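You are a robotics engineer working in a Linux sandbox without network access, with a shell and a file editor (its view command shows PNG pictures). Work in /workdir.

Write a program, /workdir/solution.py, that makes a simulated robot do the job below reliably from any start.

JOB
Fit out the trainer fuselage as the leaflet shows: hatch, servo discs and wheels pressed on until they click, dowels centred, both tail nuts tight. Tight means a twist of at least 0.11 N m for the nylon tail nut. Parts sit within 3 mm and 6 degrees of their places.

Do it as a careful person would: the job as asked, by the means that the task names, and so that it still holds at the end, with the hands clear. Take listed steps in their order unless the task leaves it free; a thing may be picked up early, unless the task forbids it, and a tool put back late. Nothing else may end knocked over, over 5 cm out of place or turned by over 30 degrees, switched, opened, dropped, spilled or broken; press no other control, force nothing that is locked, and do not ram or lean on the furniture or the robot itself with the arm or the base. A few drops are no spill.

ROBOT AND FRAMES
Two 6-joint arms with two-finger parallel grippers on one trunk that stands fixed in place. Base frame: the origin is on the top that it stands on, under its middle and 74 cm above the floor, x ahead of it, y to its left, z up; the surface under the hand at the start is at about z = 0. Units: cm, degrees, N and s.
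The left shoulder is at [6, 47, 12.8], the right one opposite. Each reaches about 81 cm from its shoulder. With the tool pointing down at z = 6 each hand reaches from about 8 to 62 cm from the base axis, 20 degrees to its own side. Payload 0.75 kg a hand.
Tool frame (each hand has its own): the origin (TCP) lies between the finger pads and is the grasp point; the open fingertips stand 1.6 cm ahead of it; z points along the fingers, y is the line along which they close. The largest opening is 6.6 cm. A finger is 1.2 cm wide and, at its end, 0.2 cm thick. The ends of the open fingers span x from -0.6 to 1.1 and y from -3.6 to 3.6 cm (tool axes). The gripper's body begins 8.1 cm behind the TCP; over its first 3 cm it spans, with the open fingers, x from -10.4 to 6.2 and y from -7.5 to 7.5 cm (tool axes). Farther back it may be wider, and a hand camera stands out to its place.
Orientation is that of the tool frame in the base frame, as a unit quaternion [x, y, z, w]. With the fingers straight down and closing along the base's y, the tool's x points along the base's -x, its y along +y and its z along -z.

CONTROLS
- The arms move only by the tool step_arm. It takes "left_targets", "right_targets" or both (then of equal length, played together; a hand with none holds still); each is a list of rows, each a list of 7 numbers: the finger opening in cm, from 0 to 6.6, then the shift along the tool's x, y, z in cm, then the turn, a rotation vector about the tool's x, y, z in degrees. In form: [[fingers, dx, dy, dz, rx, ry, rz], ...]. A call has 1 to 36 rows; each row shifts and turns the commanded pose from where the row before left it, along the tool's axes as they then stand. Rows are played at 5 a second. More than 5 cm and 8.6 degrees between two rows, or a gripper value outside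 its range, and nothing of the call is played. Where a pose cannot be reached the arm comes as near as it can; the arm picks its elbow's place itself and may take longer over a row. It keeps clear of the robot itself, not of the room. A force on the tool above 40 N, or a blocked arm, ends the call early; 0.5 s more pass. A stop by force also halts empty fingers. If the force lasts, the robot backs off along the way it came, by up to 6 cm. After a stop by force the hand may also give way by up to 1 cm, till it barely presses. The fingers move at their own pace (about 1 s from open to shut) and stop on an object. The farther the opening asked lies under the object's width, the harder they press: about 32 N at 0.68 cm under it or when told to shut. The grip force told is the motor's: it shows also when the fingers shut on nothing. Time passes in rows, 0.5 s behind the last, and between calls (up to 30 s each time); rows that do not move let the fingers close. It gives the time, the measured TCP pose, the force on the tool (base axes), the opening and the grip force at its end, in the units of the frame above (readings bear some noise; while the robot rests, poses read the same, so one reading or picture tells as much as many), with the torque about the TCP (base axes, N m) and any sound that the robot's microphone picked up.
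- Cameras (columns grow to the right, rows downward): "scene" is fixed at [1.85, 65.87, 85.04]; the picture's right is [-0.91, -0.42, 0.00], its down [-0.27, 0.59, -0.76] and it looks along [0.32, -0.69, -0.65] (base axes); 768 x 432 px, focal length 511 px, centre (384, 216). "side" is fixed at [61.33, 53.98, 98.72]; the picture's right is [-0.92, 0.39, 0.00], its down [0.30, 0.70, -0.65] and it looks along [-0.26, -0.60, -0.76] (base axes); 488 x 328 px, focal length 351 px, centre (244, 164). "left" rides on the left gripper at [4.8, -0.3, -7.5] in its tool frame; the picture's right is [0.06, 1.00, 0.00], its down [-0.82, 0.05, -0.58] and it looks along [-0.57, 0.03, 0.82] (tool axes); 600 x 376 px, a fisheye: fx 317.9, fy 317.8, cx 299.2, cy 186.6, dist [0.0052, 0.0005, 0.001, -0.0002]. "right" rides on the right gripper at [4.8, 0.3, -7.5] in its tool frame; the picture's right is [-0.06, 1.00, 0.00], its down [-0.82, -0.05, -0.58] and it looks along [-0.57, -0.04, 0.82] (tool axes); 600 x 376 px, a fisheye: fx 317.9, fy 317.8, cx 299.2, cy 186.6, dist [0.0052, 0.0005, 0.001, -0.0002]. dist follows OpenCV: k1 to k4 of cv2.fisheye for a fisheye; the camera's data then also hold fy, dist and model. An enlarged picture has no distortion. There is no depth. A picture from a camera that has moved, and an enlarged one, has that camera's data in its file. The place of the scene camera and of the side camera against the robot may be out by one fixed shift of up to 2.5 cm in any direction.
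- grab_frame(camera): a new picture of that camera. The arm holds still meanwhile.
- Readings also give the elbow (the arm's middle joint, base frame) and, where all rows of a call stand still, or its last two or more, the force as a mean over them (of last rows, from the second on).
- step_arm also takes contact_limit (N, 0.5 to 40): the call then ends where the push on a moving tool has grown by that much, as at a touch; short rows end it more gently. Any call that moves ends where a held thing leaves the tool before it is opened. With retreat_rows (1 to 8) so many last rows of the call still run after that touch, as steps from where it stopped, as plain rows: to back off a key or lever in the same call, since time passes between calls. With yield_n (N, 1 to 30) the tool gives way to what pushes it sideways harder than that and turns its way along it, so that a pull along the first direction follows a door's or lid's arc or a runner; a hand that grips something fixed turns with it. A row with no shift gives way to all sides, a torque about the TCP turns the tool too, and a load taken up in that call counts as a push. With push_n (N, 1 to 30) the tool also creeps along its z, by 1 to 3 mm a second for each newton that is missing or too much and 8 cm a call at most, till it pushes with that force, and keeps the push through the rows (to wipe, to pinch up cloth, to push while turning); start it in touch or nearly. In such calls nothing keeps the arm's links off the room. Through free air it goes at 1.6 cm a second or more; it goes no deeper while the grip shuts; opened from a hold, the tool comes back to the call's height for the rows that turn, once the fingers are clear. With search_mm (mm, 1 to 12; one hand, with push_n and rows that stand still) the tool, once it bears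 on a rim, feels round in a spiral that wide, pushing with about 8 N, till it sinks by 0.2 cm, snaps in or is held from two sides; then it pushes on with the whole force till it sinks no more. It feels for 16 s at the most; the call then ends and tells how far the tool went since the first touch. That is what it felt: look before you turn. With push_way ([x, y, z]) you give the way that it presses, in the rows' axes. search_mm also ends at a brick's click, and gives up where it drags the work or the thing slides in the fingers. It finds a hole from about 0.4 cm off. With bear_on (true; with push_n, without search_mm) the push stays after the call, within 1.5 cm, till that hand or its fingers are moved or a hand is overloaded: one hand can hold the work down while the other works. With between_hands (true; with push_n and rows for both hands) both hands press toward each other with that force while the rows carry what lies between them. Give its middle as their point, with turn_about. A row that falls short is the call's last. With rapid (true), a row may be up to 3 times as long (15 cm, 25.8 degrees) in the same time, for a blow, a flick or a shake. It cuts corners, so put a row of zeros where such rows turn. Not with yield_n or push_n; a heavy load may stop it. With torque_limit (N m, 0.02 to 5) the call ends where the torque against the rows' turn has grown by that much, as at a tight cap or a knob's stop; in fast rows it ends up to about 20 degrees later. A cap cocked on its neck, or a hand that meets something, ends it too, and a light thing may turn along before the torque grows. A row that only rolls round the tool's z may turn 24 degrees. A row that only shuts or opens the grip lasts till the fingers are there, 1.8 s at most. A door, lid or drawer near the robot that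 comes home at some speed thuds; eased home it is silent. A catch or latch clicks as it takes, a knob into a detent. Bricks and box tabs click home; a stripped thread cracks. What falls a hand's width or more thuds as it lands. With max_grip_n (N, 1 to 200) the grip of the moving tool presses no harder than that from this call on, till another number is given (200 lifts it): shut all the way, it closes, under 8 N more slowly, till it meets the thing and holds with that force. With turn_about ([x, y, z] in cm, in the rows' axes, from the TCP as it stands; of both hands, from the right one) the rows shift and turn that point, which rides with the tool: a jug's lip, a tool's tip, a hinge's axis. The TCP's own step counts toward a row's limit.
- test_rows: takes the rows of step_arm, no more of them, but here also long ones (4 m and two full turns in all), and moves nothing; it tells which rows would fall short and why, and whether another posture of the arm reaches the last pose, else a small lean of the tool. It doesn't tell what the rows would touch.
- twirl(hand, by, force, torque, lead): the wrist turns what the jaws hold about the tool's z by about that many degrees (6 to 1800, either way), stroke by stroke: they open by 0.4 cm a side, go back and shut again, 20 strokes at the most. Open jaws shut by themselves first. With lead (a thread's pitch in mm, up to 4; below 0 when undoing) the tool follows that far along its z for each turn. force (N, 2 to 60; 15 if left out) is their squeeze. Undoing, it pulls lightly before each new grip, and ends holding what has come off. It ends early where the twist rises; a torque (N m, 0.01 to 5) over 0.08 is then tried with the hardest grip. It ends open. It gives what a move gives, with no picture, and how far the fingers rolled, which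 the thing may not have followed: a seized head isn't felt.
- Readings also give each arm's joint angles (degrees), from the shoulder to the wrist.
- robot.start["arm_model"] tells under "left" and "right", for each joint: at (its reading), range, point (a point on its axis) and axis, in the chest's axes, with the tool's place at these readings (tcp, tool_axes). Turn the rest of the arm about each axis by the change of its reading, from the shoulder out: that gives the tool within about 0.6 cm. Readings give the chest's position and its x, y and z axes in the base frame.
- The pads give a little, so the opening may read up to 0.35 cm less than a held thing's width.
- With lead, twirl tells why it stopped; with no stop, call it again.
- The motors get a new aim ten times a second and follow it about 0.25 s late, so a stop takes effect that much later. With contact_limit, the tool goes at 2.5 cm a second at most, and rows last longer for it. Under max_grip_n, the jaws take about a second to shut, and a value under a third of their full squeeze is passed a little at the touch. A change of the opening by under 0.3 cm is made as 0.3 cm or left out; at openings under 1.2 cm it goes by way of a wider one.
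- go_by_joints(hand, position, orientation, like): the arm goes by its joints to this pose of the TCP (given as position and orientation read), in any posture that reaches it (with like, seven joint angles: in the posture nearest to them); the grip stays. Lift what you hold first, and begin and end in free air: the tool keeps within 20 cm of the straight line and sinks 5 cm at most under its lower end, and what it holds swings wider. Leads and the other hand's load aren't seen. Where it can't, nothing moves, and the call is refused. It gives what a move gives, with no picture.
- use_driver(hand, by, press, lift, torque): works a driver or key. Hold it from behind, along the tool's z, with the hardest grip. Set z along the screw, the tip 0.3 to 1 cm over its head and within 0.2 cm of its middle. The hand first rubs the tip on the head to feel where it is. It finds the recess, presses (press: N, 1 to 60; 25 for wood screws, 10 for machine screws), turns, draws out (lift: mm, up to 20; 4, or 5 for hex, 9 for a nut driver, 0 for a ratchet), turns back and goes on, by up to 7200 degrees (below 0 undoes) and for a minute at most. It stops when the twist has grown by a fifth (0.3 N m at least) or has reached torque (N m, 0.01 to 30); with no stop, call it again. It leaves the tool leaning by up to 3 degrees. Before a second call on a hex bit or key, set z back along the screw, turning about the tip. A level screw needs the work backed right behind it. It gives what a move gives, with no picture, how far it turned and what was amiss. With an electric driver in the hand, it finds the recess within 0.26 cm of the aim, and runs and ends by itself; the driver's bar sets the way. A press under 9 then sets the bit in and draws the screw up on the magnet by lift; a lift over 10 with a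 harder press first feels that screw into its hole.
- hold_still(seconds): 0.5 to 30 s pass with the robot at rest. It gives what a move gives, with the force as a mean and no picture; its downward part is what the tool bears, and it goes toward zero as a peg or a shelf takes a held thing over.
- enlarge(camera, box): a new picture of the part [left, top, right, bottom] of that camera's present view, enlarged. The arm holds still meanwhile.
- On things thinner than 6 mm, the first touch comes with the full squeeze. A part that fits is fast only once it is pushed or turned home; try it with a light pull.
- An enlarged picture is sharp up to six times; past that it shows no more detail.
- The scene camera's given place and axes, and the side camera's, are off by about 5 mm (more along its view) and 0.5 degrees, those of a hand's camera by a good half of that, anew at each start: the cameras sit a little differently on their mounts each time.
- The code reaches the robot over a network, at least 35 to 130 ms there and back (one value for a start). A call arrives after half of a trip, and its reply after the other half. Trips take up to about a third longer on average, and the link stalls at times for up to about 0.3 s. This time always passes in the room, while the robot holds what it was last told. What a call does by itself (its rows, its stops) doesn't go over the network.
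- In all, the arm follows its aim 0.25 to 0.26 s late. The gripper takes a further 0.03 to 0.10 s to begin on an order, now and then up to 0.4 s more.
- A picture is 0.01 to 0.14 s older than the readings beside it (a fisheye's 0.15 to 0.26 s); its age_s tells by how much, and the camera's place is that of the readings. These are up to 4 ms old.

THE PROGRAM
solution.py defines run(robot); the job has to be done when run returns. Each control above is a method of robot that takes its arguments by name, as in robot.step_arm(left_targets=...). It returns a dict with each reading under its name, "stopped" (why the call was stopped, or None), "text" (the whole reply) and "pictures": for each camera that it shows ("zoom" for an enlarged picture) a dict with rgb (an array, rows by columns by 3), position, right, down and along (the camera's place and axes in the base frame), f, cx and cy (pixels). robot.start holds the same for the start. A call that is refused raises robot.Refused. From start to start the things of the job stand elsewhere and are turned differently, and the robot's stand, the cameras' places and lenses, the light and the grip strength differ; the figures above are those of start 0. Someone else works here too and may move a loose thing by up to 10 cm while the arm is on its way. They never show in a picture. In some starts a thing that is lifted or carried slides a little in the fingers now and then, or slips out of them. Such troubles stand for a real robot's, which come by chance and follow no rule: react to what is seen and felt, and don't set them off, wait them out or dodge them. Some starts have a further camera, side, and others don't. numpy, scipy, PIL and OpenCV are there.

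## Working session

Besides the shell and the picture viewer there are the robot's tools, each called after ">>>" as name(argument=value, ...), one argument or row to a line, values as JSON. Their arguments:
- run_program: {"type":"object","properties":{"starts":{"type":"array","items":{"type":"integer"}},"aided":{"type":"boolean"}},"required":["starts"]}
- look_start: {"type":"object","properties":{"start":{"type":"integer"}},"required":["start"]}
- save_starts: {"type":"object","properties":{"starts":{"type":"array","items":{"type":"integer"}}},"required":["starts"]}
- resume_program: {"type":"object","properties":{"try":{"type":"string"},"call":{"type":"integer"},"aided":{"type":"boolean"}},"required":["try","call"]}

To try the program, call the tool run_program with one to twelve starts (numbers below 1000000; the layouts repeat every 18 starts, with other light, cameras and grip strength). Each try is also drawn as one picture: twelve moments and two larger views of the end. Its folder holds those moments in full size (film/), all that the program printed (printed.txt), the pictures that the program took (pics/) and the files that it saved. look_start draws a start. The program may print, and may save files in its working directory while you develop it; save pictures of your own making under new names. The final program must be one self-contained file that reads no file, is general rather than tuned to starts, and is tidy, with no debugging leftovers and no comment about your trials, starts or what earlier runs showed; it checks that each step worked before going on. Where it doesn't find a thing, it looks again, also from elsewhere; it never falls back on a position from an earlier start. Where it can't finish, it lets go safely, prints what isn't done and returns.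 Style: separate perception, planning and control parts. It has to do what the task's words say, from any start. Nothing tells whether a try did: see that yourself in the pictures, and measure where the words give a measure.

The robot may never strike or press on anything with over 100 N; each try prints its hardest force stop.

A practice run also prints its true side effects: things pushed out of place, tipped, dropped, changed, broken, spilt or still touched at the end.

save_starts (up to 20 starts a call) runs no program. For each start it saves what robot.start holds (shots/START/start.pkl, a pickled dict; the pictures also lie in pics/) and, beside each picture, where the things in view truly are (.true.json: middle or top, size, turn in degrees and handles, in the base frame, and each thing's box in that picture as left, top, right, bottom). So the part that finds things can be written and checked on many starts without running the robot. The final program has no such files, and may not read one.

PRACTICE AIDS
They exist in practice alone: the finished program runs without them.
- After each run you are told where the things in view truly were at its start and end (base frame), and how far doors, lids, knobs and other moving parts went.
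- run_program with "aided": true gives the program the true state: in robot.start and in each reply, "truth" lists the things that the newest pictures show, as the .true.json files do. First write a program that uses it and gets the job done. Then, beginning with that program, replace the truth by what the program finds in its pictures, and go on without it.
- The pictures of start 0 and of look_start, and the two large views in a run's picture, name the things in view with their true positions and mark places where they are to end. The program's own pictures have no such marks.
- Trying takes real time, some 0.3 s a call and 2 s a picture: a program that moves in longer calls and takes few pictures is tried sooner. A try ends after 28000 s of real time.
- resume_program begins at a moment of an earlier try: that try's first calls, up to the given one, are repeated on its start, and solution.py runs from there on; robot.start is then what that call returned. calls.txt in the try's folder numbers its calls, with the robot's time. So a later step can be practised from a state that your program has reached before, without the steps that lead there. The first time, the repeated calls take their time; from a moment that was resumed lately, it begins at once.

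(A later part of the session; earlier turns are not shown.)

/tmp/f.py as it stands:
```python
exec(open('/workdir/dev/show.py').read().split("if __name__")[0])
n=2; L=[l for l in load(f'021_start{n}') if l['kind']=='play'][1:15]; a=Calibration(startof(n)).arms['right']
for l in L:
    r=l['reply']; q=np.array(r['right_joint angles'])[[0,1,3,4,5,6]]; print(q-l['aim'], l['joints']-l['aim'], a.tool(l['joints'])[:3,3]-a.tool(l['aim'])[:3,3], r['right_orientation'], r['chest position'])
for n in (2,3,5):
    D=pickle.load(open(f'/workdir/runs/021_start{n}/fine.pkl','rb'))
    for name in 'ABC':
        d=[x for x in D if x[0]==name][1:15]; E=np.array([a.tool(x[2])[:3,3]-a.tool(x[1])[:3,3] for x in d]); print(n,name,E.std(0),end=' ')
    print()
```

```bash
cd /workdir; cat src/44_calibration.py src/46_scene.py
```

```text
# ======================================================================================================
# PERCEPTION: where the hands truly are. From here on, poses are in the fuselage's frame.
# ======================================================================================================
SIDES = ("left", "right")


def read_pose(readings, side):
    return pose(readings[side + "_position"], Rotation.from_quat(readings[side + "_orientation"]).as_matrix())


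def twist_spread(centimetres, degrees):
    return np.r_[[centimetres] * 3, [np.radians(degrees)] * 3]


class Calibration:
    """A Kalman filter over the fuselage's x, y and heading and, for each arm, its joint offsets, its camera's mount,
    its footing, and a remainder that holds only near the posture in which it was seen."""
    OFFSETS, MOUNT, FOOTING, REMAINDER = np.arange(24).reshape(4, 6)
    ARM_SPREAD = np.r_[0.8, 0.4, 0.4, 2.5, 2.5, 2.5, twist_spread(0.3, 0.3), twist_spread(0.1, 0.12), twist_spread(0.06, 0.13)]

    def __init__(self, start):
        self.arms = {side: Kinematics(start, side) for side in SIDES}
        self.drawn_mounts = {side: inverse(read_pose(start, side)) @ Picture(start["pictures"][side]).camera for side in SIDES}
        self.first = {"left": 3, "right": 27}
        self.postures = {side: np.zeros(6) for side in SIDES}
        self.state = np.r_[42.0, 12.0, 90.0, np.zeros(48)]
        self.covariance = np.diag(np.r_[1.5, 1.5, 2, self.ARM_SPREAD, self.ARM_SPREAD] ** 2)

    @property
    def fuselage(self):
        """Its pose in the robot's base frame."""
        return shift(*self.state[:2]) @ spin("z", self.state[2])

    def move_fuselage(self, change):
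        found = self.fuselage @ change
        self.state[:3] = *found[:2, 3], heading(found)

    def value(self, side, part):
        return self.state[self.first[side] + part]

    def mount(self, side):
        return twist_pose(self.value(side, self.MOUNT)) @ self.drawn_mounts[side]

    def base(self, side):
        shoulder = pose(self.arms[side].shoulder)
        return inverse(self.fuselage) @ shoulder @ twist_pose(self.value(side, self.FOOTING)) @ inverse(shoulder)

    def links(self, side, joints):
        """The true frames of the joints and, last, of the tool, at these joint readings."""
        frames = self.base(side) @ np.array(self.arms[side].frames(joints + self.value(side, self.OFFSETS)))
        frames[-1] = frames[-1] @ twist_pose(self.value(side, self.REMAINDER))
        return frames

    def tool(self, side, joints):
        return self.links(side, joints)[-1]

    def joints(self, side, tools):
        """The joint readings at which the tool truly has these poses."""
        bare = inverse(self.base(side)) @ tools @ inverse(twist_pose(self.value(side, self.REMAINDER)))
        return self.arms[side].solve(bare) - self.value(side, self.OFFSETS)

    def arrive(self, side, joints):
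        """Lets the remainder fade with the way that the arm has gone."""
        kept = np.exp(-np.linalg.norm(joints - self.postures[side]) / 60)
        slots, self.postures[side] = self.first[side] + self.REMAINDER, joints
        self.state[slots] *= kept
        self.covariance[slots] *= kept
        self.covariance[:, slots] *= kept
        self.covariance[slots, slots] += (1 - kept ** 2) * self.ARM_SPREAD[self.REMAINDER] ** 2

    def scene_effect(self, side, joints):
        """How a change of the state moves the fuselage and the table in the camera's frame."""
        arm, tool = self.arms[side], self.fuselage @ self.tool(side, joints)
        effect = np.zeros((6, len(self.state)))
        effect[:, :3] = adjoint(pose(self.fuselage[:3, 3]))[:, [0, 1, 5]] * [1, 1, np.radians(1)]
        effect[:, self.first[side]:][:, :24] = -np.c_[
            arm.twists(joints + self.value(side, self.OFFSETS)), adjoint(tool), adjoint(pose(arm.shoulder)), adjoint(tool)]
        return adjoint(inverse(tool @ self.mount(side))) @ effect

    def finger_effect(self, side):
        effect = np.zeros((6, len(self.state)))
        effect[:, self.first[side] + self.MOUNT] = -adjoint(inverse(self.mount(side)))
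        return effect

    def spread(self, effect):
        return effect @ self.covariance @ effect.T

    def learn(self, effect, guess, prior, found):
        """Takes in a fit that began from this guess and covariance."""
        gain = self.covariance @ effect.T @ np.linalg.inv(prior)
        self.state = self.state + gain @ pose_twist(found.pose @ inverse(guess))
        self.covariance = self.covariance + gain @ (found.covariance - prior) @ gain.T
        self.covariance += np.diag(np.r_[0, 0, 0, 0.01 * self.ARM_SPREAD, 0.01 * self.ARM_SPREAD] ** 2)


# ======================================================================================================
# PERCEPTION: the things on the bench, and what one picture tells about them
# ======================================================================================================
KIT = {TANK: 1, HATCH: 1, PACK: 1, RECEIVER: 1, SERVO: 3, DISC: 3, DOWEL: 2, TAILPLANE: 1, FIN: 1, NUT: 2, WHEEL: 2}
BENCH = [solid.prepare() for solid in bench_shape()]
OVERHEAD = [solid for solid in FUSELAGE.solids if solid.points[:, 2].min() > 2.5]


class Thing:
    def __init__(self, kind, where, merit=1.0):
        self.kind, self.pose, self.merit = kind, where, merit

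    @property
    def centre(self):
        return apply(self.pose, self.kind.centre)

    def solids(self):
        return placed(self.kind.solids, self.pose)

    def leeway(self, centimetres, degrees):
        """The covariance of its pose if it may have shifted and turned that much on the table."""
        return doubt([centimetres, centimetres, 0.03], [0.3, 0.3, degrees if self.kind.period else 0.1], pose(self.centre))

    def footprint(self):
        return cv2.convexHull(apply(self.pose, self.kind.points)[:, :2].astype(np.float32))

    def overlaps(self, other):
        if np.linalg.norm(self.centre - other.centre) > self.kind.radius + other.kind.radius:
            return False
        first, second = self.footprint(), other.footprint()
        return cv2.intersectConvexConvex(first, second)[0] > 0.15 * min(cv2.contourArea(first), cv2.contourArea(second))


class Scene:
    def __init__(self):
        self.loose, self.fitted, self.stands = [], [], []

    def solids(self, without=None):
        return self.stands + [solid for thing in self.loose + self.fitted if thing is not without for solid in thing.solids()]

    def missing(self, kind):
        return KIT[kind] - sum(thing.kind is kind for thing in self.loose + self.fitted)

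    def adopt(self, candidates):
        """Takes the likeliest of these for the things that are missing; each place is explained only once."""
        adopted = []
        for thing in sorted(candidates, key=lambda c: -c.merit * c.kind.radius ** 0.15):
            if self.missing(thing.kind) and not any(thing.overlaps(other) for other in self.loose):
                self.loose.append(thing)
                adopted.append(thing)
        return adopted


class Sight:
    """A picture from a hand's camera."""

    def __init__(self, calibration, side, data, opening):
        self.calibration, self.side, self.picture, self.opening = calibration, side, Picture(data), opening
        self.joints = calibration.arms[side].solve(self.picture.camera @ inverse(calibration.drawn_mounts[side]))
        calibration.arrive(side, self.joints)
        self.carried = []

    @property
    def camera(self):
        return self.calibration.tool(self.side, self.joints) @ self.calibration.mount(self.side)

    def hand(self):
        """The fingers and their load, in the camera's frame."""
        return placed(finger_shape(self.opening) + self.carried, inverse(self.calibration.mount(self.side)))

    def colouring(self, hiding=()):
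        return Colouring(self.picture, self.camera, self.hand() + placed(hiding, inverse(self.camera)))

    def shows(self, thing):
        """Whether a thing lies in the picture, hidden neither by the hand nor by the fuselage."""
        points = apply(inverse(self.camera) @ thing.pose, thing.kind.points[::1 + len(thing.kind.points) // 30])
        depth = cast(self.hand() + placed(FUSELAGE.solids, inverse(self.camera)), points)[0]
        return np.mean(self.picture.contains(self.picture.project(points), 5) & (depth > 0.99)) > 0.9

    def teach(self, effect, solids, guess, noise, others, least):
        prior = self.calibration.spread(effect) + noise
        found = fit([self.picture], solids, guess, prior, others)
        good = found.quality > least and found.count > 60 and found.surprise < 6.5
        if good:
            self.calibration.learn(effect, guess, prior, found)
        return good

    def fix_on_fingers(self):
        guess = inverse(self.calibration.mount(self.side))
        return self.teach(self.calibration.finger_effect(self.side), finger_shape(self.opening), guess, doubt(0.03, 0.1), [], 0.5)

    def fix_on_fuselage(self, others=(), least=0.55):
        effect, guess = self.calibration.scene_effect(self.side, self.joints), inverse(self.camera)
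        return self.teach(effect, FUSELAGE.solids, guess, doubt(0.02, 0.06), self.hand() + placed(others, guess), least)

    def measure(self, thing, covariance, others=()):
        """Fits a thing that is not held; `covariance` is that of its pose, in the fuselage's frame."""
        view = inverse(self.camera)
        prior = carried(covariance, view) + self.calibration.spread(self.calibration.scene_effect(self.side, self.joints))
        found = fit([self.picture], thing.kind.solids, view @ thing.pose, prior,
                    self.hand() + placed(FUSELAGE.solids + list(others), view), 300)
        found.pose, found.covariance = self.camera @ found.pose, carried(found.covariance, self.camera)
        return found

    def measure_held(self, kind, hold, covariance, others=()):
        """Fits a held thing; its pose `hold` and the covariance are in the tool's frame."""
        mount = self.calibration.mount(self.side)
        found = fit([self.picture], kind.solids, inverse(mount) @ hold, carried(covariance, inverse(mount)),
                    self.hand() + placed(FUSELAGE.solids + list(others), inverse(self.camera)))
        found.pose, found.covariance = mount @ found.pose, carried(found.covariance, mount)
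        return found

    def candidates(self, kinds):
        """What may be things of these kinds on the table."""
        colouring, found = self.colouring(OVERHEAD), []
        for kind in kinds:
            for rest in kind.rests:
                tried = []
                for score, where in notice(kind, rest, colouring):
                    thing, turn = Thing(kind, where), heading(where @ inverse(rest))
                    if any(np.linalg.norm(thing.centre - at) < 0.8 and abs(wrap(turn - way, kind.period or 1)) < 30 for at, way in tried):
                        continue
                    tried.append((thing.centre, turn))
                    seen = self.measure(thing, thing.leeway(0.3, 6))
                    if seen.quality > 0.5 and score * seen.quality > 0.3:
                        found.append(Thing(kind, seen.pose, score * seen.quality))
        return found
```

```bash
cd /workdir; cat src/40_fit.py src/42_detect.py
```

```text
# ======================================================================================================
# PERCEPTION: fitting the outline of a shape to pictures
# ======================================================================================================
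class Picture:
    """A distortion-free picture with its lens data and the camera's pose as it is read."""

    def __init__(self, data):
        self.rgb, self.f, self.centre = data["rgb"], float(data["f"]), np.array([data["cx"], data["cy"]]) - 0.5
        self.size = np.array(self.rgb.shape[1::-1])
        axes = Rotation.from_matrix(np.array([data["right"], data["down"], data["along"]]).T).as_matrix()
        self.camera = pose(data["position"], axes)
        self.levels = {}

    def project(self, points):
        return points[..., :2] / np.maximum(points[..., 2:], 1e-3) * self.f + self.centre

    def rays(self, pixels):
        return np.concatenate([(pixels - self.centre) / self.f, np.ones(pixels.shape[:-1] + (1,))], axis=-1)

    def contains(self, pixels, margin=0):
        return np.all((pixels >= margin) & (pixels <= self.size - 1 - margin), axis=-1)

    def read(self, pixels, blur):
        """Colours at these pixels (rows x columns x 2) of the picture blurred by that much."""
        if blur not in self.levels:
            self.levels[blur] = cv2.GaussianBlur(self.rgb.astype(np.float32), (0, 0), blur)
        return cv2.remap(self.levels[blur], pixels.astype(np.float32), None, cv2.INTER_LINEAR, borderMode=cv2.BORDER_REPLICATE)


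def tone(log_colours):
    """Log colours as brightness and two hue values, the hue weighted as the more dependable."""
    return log_colours @ np.array([[0.33, 0.9, 0.5], [0.34, -0.9, 0.5], [0.33, 0.0, -1.0]], np.float32)


class Outline:
    """Points on the visible edges of solids (given in the camera's frame), with the change of colour due at each."""

    def __init__(self, picture, solids, count, scale=1.0):
        ends, source = [np.zeros((0, 2, 3))], [np.zeros((0, 3), int)]
        for index, solid in enumerate(solids):
            if solid.traced:
                facing = (solid.planes[:, 3] > 0)[solid.sides]
                pairs = solid.ends[(facing[:, 0] != facing[:, 1]) | (solid.sharp & facing[:, 0])]
                ends.append(solid.points[pairs])
                source.append(np.c_[np.full(len(pairs), index), pairs])
        ends, source = np.concatenate(ends), np.concatenate(source)
        low, high = self.clipped(picture, ends)
        along = ends[:, 1] - ends[:, 0]
        first, last = ends[:, 0] + low[:, None] * along, ends[:, 0] + high[:, None] * along
        chord = picture.project(last) - picture.project(first)
        length = np.linalg.norm(chord, axis=1) * (high > low)
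        total = np.r_[0, np.cumsum(length)]
        marks = np.arange(1.0, total[-1], max(2.5 * scale, total[-1] / (3 * count)))
        edge = np.searchsorted(total, marks) - 1
        share = (marks - total[edge]) / length[edge]
        share = share * first[edge, 2] / (share * first[edge, 2] + (1 - share) * last[edge, 2])
        share = low[edge] + share * (high - low)[edge]
        points = ends[edge, 0] + share[:, None] * along[edge]
        pixels, normals = picture.project(points), unit(chord[edge] @ [[0, 1], [-1, 0]])
        rays = picture.rays(np.concatenate([pixels, pixels + 1.2 * scale * normals, pixels - 1.2 * scale * normals]))
        depth, paint, face = (np.array(np.split(a, 3)) for a in cast(solids, rays))
        depth = np.minimum(depth, 1e3)
        gap = np.abs(np.sum(face[1] * (rays[2 * len(points):] * depth[2][:, None] - points), axis=1))
        crease = (np.sum(face[1] * face[2], axis=1) < 0.7) | (gap > 0.3)
        visible = (depth[0] > points[:, 2] - 0.04) & (depth[1:].min(0) > points[:, 2] - 0.5)
        keep = visible & ((paint[1] != paint[2]) | crease)
        change = tone(LOG_COLOURS[paint[1]] - LOG_COLOURS[paint[2]]) * [0.6, 1, 1]
        contrast = np.linalg.norm(change, axis=1)
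        self.known = ((contrast > 0.12) & ~CHANGEABLE[paint[1]] & ~CHANGEABLE[paint[2]])[keep]
        self.weight = np.where(self.known, np.clip(0.5 + contrast[keep], 0, 1), 0.45)
        self.change, self.source, self.share = unit(change)[keep], source[edge][keep], share[keep]
        self.picture, self.points, self.pixels, self.normals = picture, points[keep], pixels[keep], normals[keep]

    @staticmethod
    def clipped(picture, ends):
        """The stretch of each edge that lies in the picture."""
        (left, top, _), (right, bottom, _) = picture.rays(np.array([[3.0, 3.0], picture.size - 4.0]))
        inside = ends @ np.array([[1, 0, -left], [-1, 0, right], [0, 1, -top], [0, -1, bottom]]).T
        slope = inside[:, 1] - inside[:, 0]
        slope[slope == 0] = 1e-12
        crossing = -inside[:, 0] / slope
        return np.where(slope > 0, crossing, 0).max(1).clip(0, 1), np.where(slope < 0, crossing, 1).min(1).clip(0, 1)

    def gradient(self):
        """Pixels that each point moves across its edge, per centimetre along the camera's axes."""
        flat = self.normals * self.picture.f / self.points[:, 2:]
        return np.c_[flat, -np.sum(flat * self.points[:, :2], axis=1) / self.points[:, 2]]

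    def jacobian(self):
        gradient = self.gradient()
        return np.c_[gradient, np.cross(self.points, gradient)]

    def response(self, reach, scale):
        """How much the picture looks like the due edge at whole steps of `scale` pixels to either side."""
        steps = np.arange(-reach - 1, reach + 2) * scale
        pixels = self.pixels[:, None] + steps[:, None] * self.normals[:, None]
        tangent = (self.normals @ [[0, 1], [-1, 0]])[:, None] * scale
        colours = sum(self.picture.read(pixels + side * tangent, 0.7 * scale) for side in (-1, 0, 1)) / 3
        rise = tone((colours[:, 2:] - colours[:, :-2]) / (colours[:, 1:-1].mean(2, keepdims=True) + 20))
        plain = tone(colours[:, 2:] - colours[:, :-2])
        signed = np.einsum("ijk,ik->ij", rise, self.change)
        size = np.linalg.norm(rise, axis=2)
        strength = np.where(self.known[:, None], np.maximum(signed, 0.12 * size), size)
        sharpness = np.linalg.norm(plain, axis=2)
        return strength / (strength + 0.07) * self.picture.contains(pixels[:, 1:-1], 1), sharpness


class Evidence:
    """The edges found across an outline's points: for each point, the best few offsets and their scores."""

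    def __init__(self, outline, reach, scale):
        score, sharpness = outline.response(reach, scale)
        middle, before, after = sharpness[:, 1:-1], sharpness[:, :-2], sharpness[:, 2:]
        peaks = np.where((middle >= before) & (middle > after), score[:, 1:-1], 0)
        peaks = np.clip((peaks - 0.15) / 0.7, 0, 1)
        order = np.argsort(-peaks, axis=1)[:, :8]
        take = lambda values: np.take_along_axis(values, order, 1)
        vertex = 0.5 * (take(before) - take(after)) / np.minimum(take(before + after - 2 * middle), -1e-6)
        self.offsets = (order + 1 - reach + vertex.clip(-0.5, 0.5)) * scale
        self.scores = take(peaks)

    def match(self, predicted, width):
        """For each point the edge that goes best with the predicted offset, and how well."""
        merit = self.scores * np.exp(-0.5 * ((self.offsets - predicted[:, None]) / width[:, None]) ** 2)
        best, rows = merit.argmax(1), np.arange(len(merit))
        return self.offsets[rows, best], merit[rows, best]


class Fit:
    """A pose in the camera's frame, its covariance, and the share of the outline that the pictures bear out."""

    def __init__(self, found, covariance, quality=0.0, count=0, surprise=0.0):
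        self.pose, self.covariance, self.quality, self.count, self.surprise = found, covariance, quality, count, surprise

    def spread(self, point):
        """Deviation of the place of a point of the shape, in centimetres."""
        return np.sqrt(np.trace(carried(self.covariance, shift(*-apply(self.pose, point)))[:3, :3]))


def search(design, evidence, weight, scale):
    """Promising starts, in units of the prior's deviations, from a grid over its most telling directions."""
    _, sizes, axes = np.linalg.svd(design, full_matrices=False)
    sizes = sizes / np.sqrt(len(design))
    step = 1.5 * scale
    while np.prod(2 * np.floor(2.8 * sizes / step) + 1) > 6000:
        step *= 1.15
    ticks = [np.arange(-n, n + 1) * step / max(size, 1e-9) for size in sizes for n in [int(2.8 * size / step)]]
    grid = np.array(list(itertools.product(*ticks))) @ axes
    grid = grid[np.sum(grid ** 2, axis=1) < 13]
    some = np.arange(0, len(design), 1 + len(design) // 300)
    reach = int(np.abs(evidence.offsets).max() / scale) + 3
    offsets = np.arange(-reach, reach + 1) * scale
    field = (evidence.scores[some, :, None] * np.exp(-0.5 * ((evidence.offsets[some, :, None] - offsets) / step) ** 2)).max(1)
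    cells = np.rint(grid @ design[some].T / scale).astype(int).clip(-reach, reach) + reach
    merit = field[np.arange(len(some)), cells] @ weight[some] / weight[some].sum() - 0.003 * np.sum(grid ** 2, axis=1)
    starts = []
    for index in np.argsort(-merit)[:200]:
        if len(starts) < 6 and all(np.sqrt(np.mean((design @ (grid[index] - s)) ** 2)) > 2 * step for s in starts):
            starts.append(grid[index])
    return starts, step


def settle(design, evidence, weight, start, prior_offset, widths, noise):
    """Robust least squares from a start; gives the step, its information matrix and each point's merit."""
    step = start
    for width in widths:
        offsets, merit = evidence.match(design @ step, width * np.ones(len(design)))
        share = weight * merit / noise ** 2
        information = design.T @ (design * share[:, None]) + np.eye(len(step))
        step = np.linalg.solve(information, design.T @ (share * offsets) - prior_offset)
    return step, information, evidence.match(design @ step, widths[-1] * np.ones(len(design)))[1]


def fit(pictures, solids, guess, covariance, others=(), count=450):
    """Fits solids to pictures taken from one place. `guess` is their pose in the camera's frame, `covariance` that of
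    a twist in that frame, and `others` are solids in that frame which may hide them or lie behind them."""
    values, vectors = np.linalg.eigh(covariance)
    root = vectors * np.sqrt(np.maximum(values, 1e-14))
    others = placed(others, np.eye(4), traced=False)
    found, state, left, result = guess, np.zeros(6), np.eye(6), Fit(guess, covariance)
    calm = 0
    for _ in range(9):
        scene = placed(solids, found) + others
        outlines = [o for o in (Outline(p, scene, count) for p in pictures) if len(o.points)]
        if sum(len(o.points) for o in outlines) < 15:
            return Fit(guess, covariance)
        design = np.vstack([o.jacobian() for o in outlines]) @ root
        motion = np.sqrt(np.mean(np.sum((design @ left) ** 2, axis=1)))
        scale = 1 if motion < 6 else 2 if motion < 20 else 3 if motion < 40 else 5
        reach = int(np.clip(3.2 * motion / scale + 4, 5, 60))
        parts = [Evidence(o, reach, scale) for o in outlines]
        evidence, weight = parts[0], np.concatenate([o.weight for o in outlines])
        evidence.offsets, evidence.scores = np.vstack([e.offsets for e in parts]), np.vstack([e.scores for e in parts])
        noise = 0.35 * scale * np.sqrt(max(1.0, len(design) / 40))
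        starts, width = search(design @ left, evidence, weight, scale) if motion > 2 else ([np.zeros(6)], 1.5)
        widths = np.geomspace(1.3 * width, 0.9 * scale, 7)
        trials = [settle(design, evidence, weight, left @ start, state, widths, noise) for start in starts]
        step, information, merit = max(trials, key=lambda t: t[2] @ weight / weight.sum() - 0.004 * np.sum((state + t[0]) ** 2))
        state = state + step
        found = twist_pose(root @ step) @ found
        moved = np.sqrt(np.mean((design @ step) ** 2))
        result = Fit(found, root @ np.linalg.inv(information) @ root.T, merit @ weight / weight.sum(), len(design), np.linalg.norm(state))
        calm = calm + 1 if scale == 1 and moved < 1.0 else 0
        if calm >= 2 or (calm and moved < 0.25):
            break
        left = left * min(0.6, max(0.3 * moved, 0.7 * scale) / max(motion, 1e-6))
    return result


# ======================================================================================================
# PERCEPTION: noticing things by their colours
# ======================================================================================================
WORK_AREA = np.array([[END_WALL, BACK_WALL], [TAPE_LINE + 2, 46]])


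def within(points, area):
    return np.all((points[..., :2] > area[0]) & (points[..., :2] < area[1]), axis=-1)


class Colouring:
    """How much each pixel looks like each colour of the kit, once the light is judged from the mat."""

    def __init__(self, picture, camera, hiding=()):
        """`camera` is the camera's pose over the table; what the solids `hiding` (in its frame) cover is left out."""
        self.picture, self.camera, self.palette, self.maps = picture, camera, tone(LOG_COLOURS), {}
        self.clear = np.ones(picture.rgb.shape[:2], np.uint8)
        for solid in hiding:
            if solid.points[:, 2].max() > 1:
                corners = picture.project(np.maximum(solid.points, [-np.inf, -np.inf, 1]))
                cv2.fillConvexPoly(self.clear, cv2.convexHull(corners.astype(np.int32)), 0)
        tones = tone(np.log(cv2.GaussianBlur(picture.rgb.astype(np.float32), (0, 0), 1.0) + 20))
        coarse = tones[::6, ::6]
        spots = self.spot(np.stack(np.meshgrid(*[np.arange(0, n, 6) for n in picture.size]), axis=-1), 0)
        table = within(spots, WORK_AREA) & (self.clear[::6, ::6] > 0)
        mat = self.commonest(coarse[table] if table.sum() > 200 else coarse.reshape(-1, 3), self.palette[0])
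        bare = np.exp(-0.5 * np.sum(((coarse - mat) / [0.3, 0.03, 0.04]) ** 2, axis=2))
        light = cv2.GaussianBlur(bare[..., None] * (coarse - mat), (0, 0), 9) / (cv2.GaussianBlur(bare, (0, 0), 9)[..., None] + 0.02)
        change = tones - cv2.resize((mat + light).astype(np.float32), tuple(picture.size))
        self.tones = change + self.palette[0].astype(np.float32)
        bright, green, blue = np.moveaxis(cv2.GaussianBlur(change, (0, 0), 1.0), -1, 0)
        misfit = (bright / np.where(bright > 0, 0.3, 0.9)) ** 2 + (green / 0.05) ** 2 + (blue / np.where(blue > 0, 0.08, 0.25)) ** 2
        self.ground = 1 / (1 + misfit ** 3)

    def spot(self, pixels, height):
        """Where the rays through these pixels come down to that height."""
        rays = self.picture.rays(pixels) @ self.camera[:3, :3].T
        return self.camera[:3, 3] + rays * (height - self.camera[2, 3]) / np.minimum(rays[..., 2:], -1e-3)

    @staticmethod
    def commonest(tones, usual):
        trials, voters = tones[::1 + len(tones) // 200], tones[::1 + len(tones) // 1500]
        votes = np.exp(-0.5 * np.sum(((trials[:, None] - voters) / [0.15, 0.025, 0.03]) ** 2, axis=2)).sum(1)
        best = trials[np.argmax(votes * np.exp(-0.5 * np.sum(((trials - usual) / [0.6, 0.1, 0.25]) ** 2, axis=1)))]
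        weights = np.exp(-0.5 * np.sum(((tones - best) / [0.2, 0.03, 0.04]) ** 2, axis=1))
        return weights @ tones / weights.sum()

    def likeness(self, colour):
        """From 0 to 1 for each pixel; the more a colour stands out from the mat, the more it may vary."""
        if colour not in self.maps:
            contrast = np.abs(self.palette[colour] - self.palette[0])
            spread = np.array([0.2, 0.05, 0.06]) + [0.25, 0.22, 0.22] * np.r_[contrast[0], [np.hypot(*contrast[1:])] * 2]
            misfit = ((self.tones - self.palette[colour]) / (spread * (2.2 if CHANGEABLE[colour] else 1))).astype(np.float32)
            self.maps[colour] = (1 - self.ground) / (1 + (np.einsum("ijk,ijk->ij", misfit, misfit) / 5) ** 3)
        return self.maps[colour]


class Template:
    """The colours due at points of a thing, as seen from a place, and the points round it that lie off it."""

    def __init__(self, kind, eye, count=200):
        view = pose(eye, Rotation.align_vectors([kind.centre - eye], [UP])[0].as_matrix())
        corners = apply(inverse(view), kind.points)
        flat, distance = corners[:, :2] / corners[:, 2:], np.linalg.norm(kind.centre - eye)
        rim = 0.6 / distance
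        low, high = flat.min(0) - 1.2 * rim, flat.max(0) + 1.2 * rim
        step = min(np.sqrt(np.prod(high - low)) / 24, 0.5 / distance)
        grid = np.stack(np.meshgrid(np.arange(low[0], high[0], step), np.arange(low[1], high[1], step)), axis=-1)
        rays = np.c_[grid.reshape(-1, 2), np.ones(grid[..., 0].size)]
        depth, paint, _ = cast(placed(kind.solids, inverse(view)), rays)
        hit = np.isfinite(depth)
        gap, nearest = ndimage.distance_transform_edt(~hit.reshape(grid.shape[:2]), return_indices=True)
        nearest = np.ravel_multi_index(nearest, gap.shape).ravel()
        groups = np.where(hit, paint + 1, 0)
        keep = np.nonzero((gap.ravel() * step <= rim * 1.01) & ~(hit & DULL[paint]))[0]
        chance = np.bincount(groups[keep])[groups[keep]] ** -0.5
        keep = RANDOM.choice(keep, count, p=chance / chance.sum())
        self.points = apply(view, rays[keep] * depth[nearest[keep], None])
        self.colours, self.inside = paint[nearest[keep]], hit[keep]

    def scores(self, colouring, poses, least_seen=0.85):
        """From 0 to 1, for the thing at each of these poses over the table."""
        picture, views = colouring.picture, inverse(colouring.camera) @ poses
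        pixels = picture.project(self.points @ views[:, :3, :3].transpose(0, 2, 1) + views[:, None, :3, 3])
        columns, rows = np.moveaxis(np.rint(pixels).clip(0, picture.size - 1).astype(int), -1, 0)
        seen = picture.contains(pixels) & (colouring.clear[rows, columns] > 0)
        likeness = np.empty(seen.shape)
        for colour in np.unique(self.colours):
            some = self.colours == colour
            likeness[:, some] = colouring.likeness(colour)[rows[:, some], columns[:, some]]
        inside, outside = seen & self.inside, seen & ~self.inside
        filled = np.sum(likeness * inside, axis=1) / (inside.sum(1) + 1)
        spilt = np.sum((0.6 * likeness + 0.4 - 0.4 * colouring.ground[rows, columns]) * outside, axis=1) / (outside.sum(1) + 1)
        return filled * (1 - spilt) * np.minimum(1, seen.mean(1) / least_seen)


def on_table(places):
    """Poses from rows of x, y and heading."""
    poses = np.tile(np.eye(4), (len(places), 1, 1))
    poses[:, :3, :3] = Rotation.from_rotvec(np.radians(places[:, 2:]) * UP).as_matrix()
    poses[:, :2, 3] = places[:, :2]
    return poses


def climb(score, place, spread):
    """A random search for the best x, y and heading near a place, in steps along the thing's own axes."""
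    for shrink in (1, 1, 0.7, 0.5, 0.35, 0.2):
        steps = RANDOM.normal(size=(50, 3)) * (RANDOM.random((50, 3)) < 0.6) * spread * shrink
        places = np.vstack([place, place + apply(spin("z", place[2]), steps)])
        values = score(places)
        place = places[values.argmax()]
    return values.max(), place


def blobs(colouring, colour, area):
    """Pixels where about that many square pixels of a colour lie together."""
    likeness = colouring.likeness(colour) * colouring.clear
    _, _, stats, centres = cv2.connectedComponentsWithStats((likeness > 0.5).astype(np.uint8))
    misfit = np.abs(np.log(stats[1:, cv2.CC_STAT_AREA] / area))
    found = [centres[1 + i] for i in np.argsort(misfit)[:10] if misfit[i] < 1.5]
    small, width = cv2.resize(likeness, None, fx=0.25, fy=0.25, interpolation=cv2.INTER_AREA), np.sqrt(area) / 12
    peaks = cv2.GaussianBlur(small, (0, 0), width) - cv2.GaussianBlur(small, (0, 0), 2.5 * width)
    rows, columns = np.nonzero((peaks == ndimage.maximum_filter(peaks, 2 * int(2 * width) + 1)) & (peaks > 0.15))
    for index in np.argsort(-peaks[rows, columns])[:5]:
        pixel = np.array([columns[index], rows[index]]) * 4 + 1.5
        if all(np.linalg.norm(pixel - other) > 0.5 * np.sqrt(area) for other in found):
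            found.append(pixel)
    return found


def notice(kind, rest, colouring):
    """Scores and poses of what looks like this kind, lying on the table in that way."""
    camera, eye, found = colouring.camera, colouring.camera[:3, 3], []
    height = apply(rest, kind.centre)[2]
    area = kind.marked_area * (colouring.picture.f * camera[2, 2] / (eye[2] - height)) ** 2
    for pixel in blobs(colouring, kind.mark, area):
        spot = colouring.spot(pixel, height)
        if not within(spot, WORK_AREA):
            continue
        trials = []
        for turn in np.arange(0, kind.period or 1, 20 if kind.radius < 5 else 12) - kind.period / 2:
            start = shift(*spot[:2]) @ spin("z", turn) @ rest
            template = Template(kind, apply(inverse(start), eye))
            score = lambda places, template=template: template.scores(colouring, on_table(places) @ rest)
            marks = apply(start, template.points[template.inside & (template.colours == kind.mark)])
            if len(marks):
                marks = np.vstack([marks.mean(0), marks[:24]])
                moves = colouring.spot(pixel, marks[:, 2:]) - marks
                places = np.c_[spot[:2] + moves[:, :2], np.full(len(marks), turn)]
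                values = score(places)
                trials.append((values.max(), score, places[values.argmax()]))
        spread = np.r_[0.2 + 0.07 * np.ptp(apply(rest, kind.points), axis=0)[:2], 6]
        best = [climb(score, place, spread) for value, score, place in sorted(trials, key=lambda t: -t[0])[:4] if value > 0.15]
        found += [(value, shift(x, y) @ spin("z", wrap(turn, kind.period or 1)) @ rest) for value, (x, y, turn) in best if value > 0.35]
    return sorted(found, key=lambda f: -f[0])


def notice_fuselage(colouring, reach, hiding=()):
    """The pose of what looks most like the fuselage, or like a good part of it, within an x, y and heading."""
    ticks = [np.arange(-size, size + 0.1, step) for size, step in zip(reach, (1.5, 1.5, 4))]
    places, view = np.array(list(itertools.product(*ticks))), inverse(colouring.camera)
    template = Template(FUSELAGE, FUSELAGE.centre + 100 * unit(colouring.camera[:3, 3] - FUSELAGE.centre), 600)
    score = lambda some: template.scores(colouring, on_table(some), 0.25)
    values = np.concatenate([score(some) for some in np.array_split(places, 1 + len(places) // 300)])
    found = []
    for _ in range(5):
        start = places[values.argmax()]
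        values[np.linalg.norm(places[:, :2] - start[:2], axis=1) < 3.1] = 0
        value, place = climb(score, start, np.array([0.8, 0.8, 1.5]))
        where = on_table(place[None])[0]
        leeway = doubt(0.4, 2) + doubt([1, 1, 0.5], [0, 0, 2], view @ where @ pose(FUSELAGE.centre))
        found.append((value * fit([colouring.picture], FUSELAGE.solids, view @ where, leeway, hiding).quality, where))
    return max(found, key=lambda f: f[0])[1]
```

```bash
cd /workdir; for f in sub trace state resume starts x1 pr show plantest; do echo "#### $f"; cat dev/$f.py; done
```

```text
#### sub
def sub(p,a,b):
    p='/workdir/src/'+[f for f in __import__('os').listdir('/workdir/src') if f.startswith(str(p))][0]
    s=open(p).read(); assert s.count(a)==1,(p,s.count(a),a); open(p,'w').write(s.replace(a,b))
def between(p,a,b,new):
    p='/workdir/src/'+[f for f in __import__('os').listdir('/workdir/src') if f.startswith(str(p))][0]
    s=open(p).read(); i=s.index(a); j=s.index(b,i) if b else len(s); open(p,'w').write(s[:i]+new+s[j:])
#### trace


# ---------------------------------------------------------------- development trace
import pickle, time, traceback
np.set_printoptions(precision=2, suppress=True, linewidth=220)
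LOG = []
def _wrap(cls, name, after):
    inner = getattr(cls, name)
    def outer(self, *a, **k):
        r = inner(self, *a, **k)
        after(self, r, *a, **k)
        return r
    setattr(cls, name, outer)
def _caller(n=3):
    return "/".join(f.name for f in traceback.extract_stack()[-n - 6:-2] if f.name not in ("outer", "<lambda>", "_caller", "<module>"))
_hand_play = Hand.play
def _play(h, poses, **k):
    try: _hand_play(h, poses, **k)
    finally:
        LOG.append(dict(kind="play", by=_caller(), side=h.side, n=len(poses), options=k, joints=h.joints, aim=h.arm.solve(poses[-1] if poses else h.command), ways=h.ways.copy(),
                    tool=h.tool, fingers=h.fingers, reply={a: b for a, b in h.reply.items() if a != "pictures"}))
Hand.play = _play
def _homed(h, r, goal, way, before, *a, **k):
    LOG.append(dict(kind="homed", miss=h.miss(pose(-before * way) @ goal, (0.3, 0, 1.6)), t=h.reply["t"]))
_wrap(Hand, "creep", _homed)
_sight_init = Sight.__init__
def _init(self, cal, side, data, opening):
    _sight_init(self, cal, side, data, opening)
    self.number = sum(l["kind"] == "sight" for l in LOG)
    LOG.append(dict(kind="sight", by=_caller(), side=side, number=self.number, data={**data, "rgb": cv2.imencode(".png", data["rgb"])[1]}, opening=opening,
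                    state=cal.state.copy(), covariance=cal.covariance.copy(), camera=self.camera, truth=list(TRUTH)))
Sight.__init__ = _init
_fit = fit
def fit(pictures, solids, guess, covariance, others=(), count=450):
    r = _fit(pictures, solids, guess, covariance, others, count)
    by = _caller()
    if "candidates" not in by and "notice" not in by:
        name = next((k.name for k in [FUSELAGE, *KIT] if k.solids is solids), "fingers")
        LOG.append(dict(kind="fit", by=by, name=name, guess=guess, prior=covariance, pose=r.pose, covariance=r.covariance, quality=r.quality, count=r.count,
                        surprise=r.surprise, sight=sum(l["kind"] == "sight" for l in LOG) - 1))
    return r
_print = print
def print(*a):
    LOG.append(dict(kind="print", text=" ".join(str(np.round(x, 2)) if isinstance(x, float) else str(x) for x in a)))
    if any(w in LOG[-1]["text"] for w in ("TROUBLE", "FAILED", "NOT ", "Traceback", "Error", "real", "strokes", "done", "Done", "dragged")): _print(LOG[-1]["text"][:900])
import io, base64, zlib
CALLS = [0]
class Counted:
    def __init__(self, robot): self.robot, self.start, self.Refused = robot, robot.start, robot.Refused
    def __getattr__(self, name):
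        def call(**k):
            CALLS[0] += 1
            r = getattr(self.robot, name)(**k)
            if name not in ("step_arm", "enlarge", "go_by_joints"):
                LOG.append(dict(kind="call", name=name, args=k, reply={a: b for a, b in r.items() if a != "pictures"}))
            if r.get("truth"): TRUTH[:] = r["truth"]
            return r
        return call
TRUTH = []
def _shared():
    return {**{k.name: k for k in KIT}, **{"seat " + s.name: s for s in SEATS}}
def checkpoint(job, name):
    out = io.BytesIO(); p = pickle.Pickler(out); ids = {id(v): k for k, v in _shared().items()}; ids[id(job.robot)] = "robot"
    p.persistent_id = lambda o: ids.get(id(o)) or ("class " + o.__name__ if isinstance(o, type) and globals().get(o.__name__) is o and o.__module__ == __name__ else None)
    replies = {h: h.reply for h in job.hands.values()}
    for h in replies: h.reply = {a: b for a, b in h.reply.items() if a != "pictures"}
    p.dump(job)
    LOG.append(dict(kind="checkpoint", name=name, call=CALLS[0], data=zlib.compress(out.getvalue())))
def restore(robot, data=None):
    u = pickle.Unpickler(io.BytesIO(zlib.decompress(data or base64.b64decode(CHECKPOINT)))); shared = {**_shared(), "robot": robot}
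    u.persistent_load = lambda k: globals()[k[6:]] if k.startswith("class ") else shared[k]
    return u.load()
_fit_part = Job.fit_part
def _checked(job, seat):
    checkpoint(job, seat.name)
    return _fit_part(job, seat)
Job.fit_part = _checked
_run = run
def run(robot):
    began = time.time()
    import threading, ctypes
    me, done = threading.get_ident(), threading.Event()
    def watchdog():
        last, since = None, time.time()
        while not done.wait(5):
            if CALLS[0] != last: last, since = CALLS[0], time.time()
            if time.time() - began > globals().get("TIME_LIMIT", 900) or time.time() - since > 300:
                ctypes.pythonapi.PyThreadState_SetAsyncExc(ctypes.c_ulong(me), ctypes.py_object(TimeoutError))
    threading.Thread(target=watchdog, daemon=True).start()
    CALLS[0] = globals().get("FIRST_CALL", 0)
    try:
        globals().get("experiment", _run)(Counted(robot))
    except Exception:
        print(traceback.format_exc()[-700:])
    done.set()
    print("real", round(time.time() - began), "cpu", round(time.process_time()))
    pickle.dump(LOG, open("log.pkl", "wb"))
#### state
exec(open('/workdir/dev/show.py').read().split("if __name__")[0])
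exec(open('/workdir/dev/why.py').read())
import io,zlib
def job_at(L,name,which=-1):
    c=[l for l in L if l['kind']=='checkpoint' and l['name']==name][which]
    u=pickle.Unpickler(io.BytesIO(zlib.decompress(c['data']))); shared={**{k.name:k for k in KIT},**{'seat '+s.name:s for s in SEATS},'robot':None}
    u.persistent_load=lambda k: globals()[k[6:]] if k.startswith('class ') else shared[k]
    return u.load()
def tilt(T): return np.degrees(np.arccos(-T[2,2]))
#### resume
import sys,glob,pickle,base64
d=sorted(glob.glob(f'/workdir/runs/{sys.argv[1]}*'))[0]; L=pickle.load(open(d+'/log.pkl','rb'))
c=[l for l in L if l['kind']=='checkpoint' and l['name']==sys.argv[2]][-1]
open('/workdir/dev/ck.py','w').write(f"CHECKPOINT = {base64.b64encode(c['data'])!r}\nFIRST_CALL = {c['call']}\n"); print(d,c['call'])
#### starts
STARTS = {(np.float64(53.3), np.float64(71.9), np.float64(85.9)): 3, (np.float64(-16.6), np.float64(52.2), np.float64(93.0)): 8, (np.float64(7.1), np.float64(56.3), np.float64(94.8)): 5, (np.float64(59.0), np.float64(47.2), np.float64(98.7)): 17, (np.float64(58.1), np.float64(65.7), np.float64(84.4)): 9, (np.float64(-48.1), np.float64(67.3), np.float64(97.8)): 2, (np.float64(-12.4), np.float64(53.0), np.float64(98.1)): 11, (np.float64(33.0), np.float64(72.5), np.float64(84.7)): 13, (np.float64(-28.7), np.float64(66.4), np.float64(119.5)): 6, (np.float64(62.0), np.float64(50.9), np.float64(100.0)): 14, (np.float64(-22.8), np.float64(45.9), np.float64(101.2)): 7, (np.float64(1.8), np.float64(65.9), np.float64(85.0)): 0, (np.float64(-32.2), np.float64(66.7), np.float64(72.2)): 10, (np.float64(-8.8), np.float64(90.2), np.float64(117.2)): 15, (np.float64(60.7), np.float64(68.5), np.float64(78.3)): 12, (np.float64(-11.0), np.float64(62.8), np.float64(88.4)): 16, (np.float64(-5.7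), np.float64(70.9), np.float64(72.4)): 4, (np.float64(-7.7), np.float64(64.0), np.float64(85.2)): 1}
def start_number(robot):
    return min(STARTS.items(), key=lambda kv: np.linalg.norm(np.array(kv[0]) - robot.start['pictures']['scene']['position']))[1]
#### x1
TIME_LIMIT = 2000
def experiment(robot):
    n = start_number(robot)
    job = Job(robot); job.survey()
    if n == 4:
        GRIPS[WHEEL].append(Grip((0, 0, 0), 90, 10, 5.5, 0.6, aside=0.4)); SEATS[16].short = 1.45; SEATS[16].clear = 2.6
        inner = job.planner.seat_costs
        def forced(seat):
            r = inner(seat)
            if seat is SEATS[16]:
                r["right"][0][-1] = 0; r["right"][1][-1] = seat.pose @ spin("y", -13) @ spin("z", 180)
            return r
        job.planner.seat_costs = forced
    for i in (12, 13, 14, 15) if n in (6, 1, 13, 17) else (*range(12), 16, 17):
        try: job.do_step(SEATS[i])
        except Trouble as e: print(SEATS[i].name, "FAILED", e)
    for hand in job.hands.values(): job.park(hand)
#### pr
import sys,glob,pickle,re
for d in sorted(glob.glob(f'/workdir/runs/{sys.argv[1]}*')):
    try: L=pickle.load(open(d+'/log.pkl','rb'))
    except Exception as e: print(d,e); continue
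    print('=====',d.split('/')[-1]); n=-1; t=0
    for i,l in enumerate(L):
        if l['kind']=='sight': n+=1
        if l['kind']=='play': t=l['reply']['t']
        if l['kind']=='print' and re.search(sys.argv[2] if len(sys.argv)>2 else '',l['text']): print(f'{i} s{n} t{t:.0f}',re.sub(r' +',' ',l['text'])[:220])
#### show
exec(open('/workdir/dev/common.py').read())
KN={k.name:k for k in [FUSELAGE,*KIT]}
def load(r):
    d=sorted(glob.glob(f'/workdir/runs/{r}*'))[0]; return pickle.load(open(d+'/log.pkl','rb'))
def pic(L,n):
    s=[l for l in L if l['kind']=='sight'][n]; return Picture({**s['data'],'rgb':cv2.imdecode(s['data']['rgb'],1)})
def overlay(L,n,gamma=0.8):
    p=pic(L,n); s=[l for l in L if l['kind']=='sight'][n]; img=(255*(p.rgb/255.)**gamma).astype(np.uint8)
    for l in L:
        if l['kind']=='fit' and l['sight']==n:
            sol=KN[l['name']].solids if l['name'] in KN else finger_shape(s['opening'])
            img=draw(p,placed(sol,l['pose']),img=img,count=300,col=(255,0,255) if l['name']!='fuselage' else (0,255,0))
    img=np.ascontiguousarray(img[::-1,::-1]); cv2.putText(img,str(n),(5,20),0,.7,(255,255,0),2); return img
def text(L,a=0,b=9999):
    for i,l in enumerate(L):
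        if not a<=i<b: continue
        by='/'.join(l.get('by','').split('/')[-3:])
        if l['kind']=='play':
            r=l['reply']; s=l['side']; T=l['tool']
            print(i,f"t{r['t']} {s[0]} {by} n{l['n']}",l['options'] or '','tip',apply(T,[.3,0,1.6]),'lag',l['joints']-l['aim'],''.join('-+'[int(w>0)] for w in l['ways']),'F',np.array(r[s+'_force']),f"o{r[s+'_gripper_width']}",r['stopped'] or '',r.get('heard') or '')
        elif l['kind']=='fit':
            d=inverse(l['guess'])@l['pose']; c=KN[l['name']].centre if l['name'] in KN and l['name']!='fuselage' else inverse(l['guess'])[:3,:]@[0,0,12,1]
            print(i,f"  fit s{l['sight']} {l['name']} q{l['quality']:.2f} n{l['count']} s{l['surprise']:.1f} d",apply(d,c)-c,np.degrees(turn_vector(d)))
        elif l['kind']=='checkpoint': print(i,'==',l['name'],'call',l['call'])
        elif l['kind']=='call': print(i,l['name'],l['args'],l['reply']['text'][:l['reply']['text'].find('t: ')][:400],l['reply'].get('heard'))
        elif l['kind']=='homed': print(i,'  homed',l['miss'])
        elif l['kind']=='print': print(i,'>>',l['text'][:200])
if __name__=='__main__':
    L=load(sys.argv[1])
    if len(sys.argv)>2 and sys.argv[2]=='p': 
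        ns=list(map(int,sys.argv[3:])); sheet([overlay(L,n) for n in ns],'/workdir/v/a.png',3 if len(ns)!=4 else 2,1 if len(ns)<=6 else .8,rot=False)
    else: text(L,*map(int,sys.argv[2:]))
#### plantest
exec(open('/workdir/dev/common.py').read())
KN={k.name:k for k in KIT}
WHEELS={6:[(13,18,-12),(21,16,-12)],7:[(12,24,-25),(20,20,-25)],0:[(13,26,22),(21,29,22)],1:[(5,26,23),(13,29,23)],2:[(12,18,37),(19,24,37)],3:[(14,27,-21),(6,30,-21)],4:[(16,26,153),(24,22,153)],5:[(7,28,29),(14,32,29)],9:[(13,20,21),(21,24,21)],10:[(7,30,-4),(15.6,29.4,-4)],11:[(12,15,5),(21,16,5)],13:[(13,18,-12),(21,16,-12)],14:[(14,18,10),(23,19,10)]}
def world(n):
    cal=Calibration(startof(n)); cal.state[:2]=ORIGIN[n]; sc=Scene()
    sc.loose=[Thing(NAMES[t['name']],inverse(fusof(n))@truepose(t)) for t in truthof(n)]+[Thing(WHEEL,shift(x,y,3.05)@spin('z',h)) for x,y,h in WHEELS.get(n,[])]
    sc.stands=[s for t in sc.loose for s in placed(t.kind.stand,t.pose)]
    return cal,sc,Planner(cal,sc)
def tilt(T): return np.degrees(np.arccos(-T[2,2]))
if __name__=='__main__':
  for n in map(int,sys.argv[1:]):
    cal,sc,pl=world(n); o=[]; t0=time.time(); tr=0
    for seat in SEATS:
        for k in range(3):
            things=[t for t in sc.loose if t.kind is seat.kind]
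            if not things: break
            p=pl.choose(things,seat)
            if p is None: o.append(seat.name+" NONE"); break
            T=p.seated@p.grip.tool; t1=time.time()
            try: r=pl.route(p.side,cal.joints(p.side,shift(z=2.5)@p.pick()),cal.joints(p.side,p.seat.before(p.seat.clear)@T),np.vstack([hand_balls(p.grip.width),moved_balls(inverse(p.grip.tool),SKINS[seat.kind])]),p.thing)
            except Trouble: o.append('NOROUTE')
            tr+=time.time()-t1
            o.append(f"{seat.name[:2]}{'' if p.seat is seat else '>'}{p.side[0].upper()}{tilt(T):.0f}:{p.cost:.0f}"); p.thing.pose=p.seated
            if p.seat is seat: sc.loose.remove(p.thing); sc.fitted.append(p.thing); break
    print(n,ORIGIN[n],' '.join(o),f'{time.time()-t0:.0f}s/{tr:.0f}s',flush=True)
```

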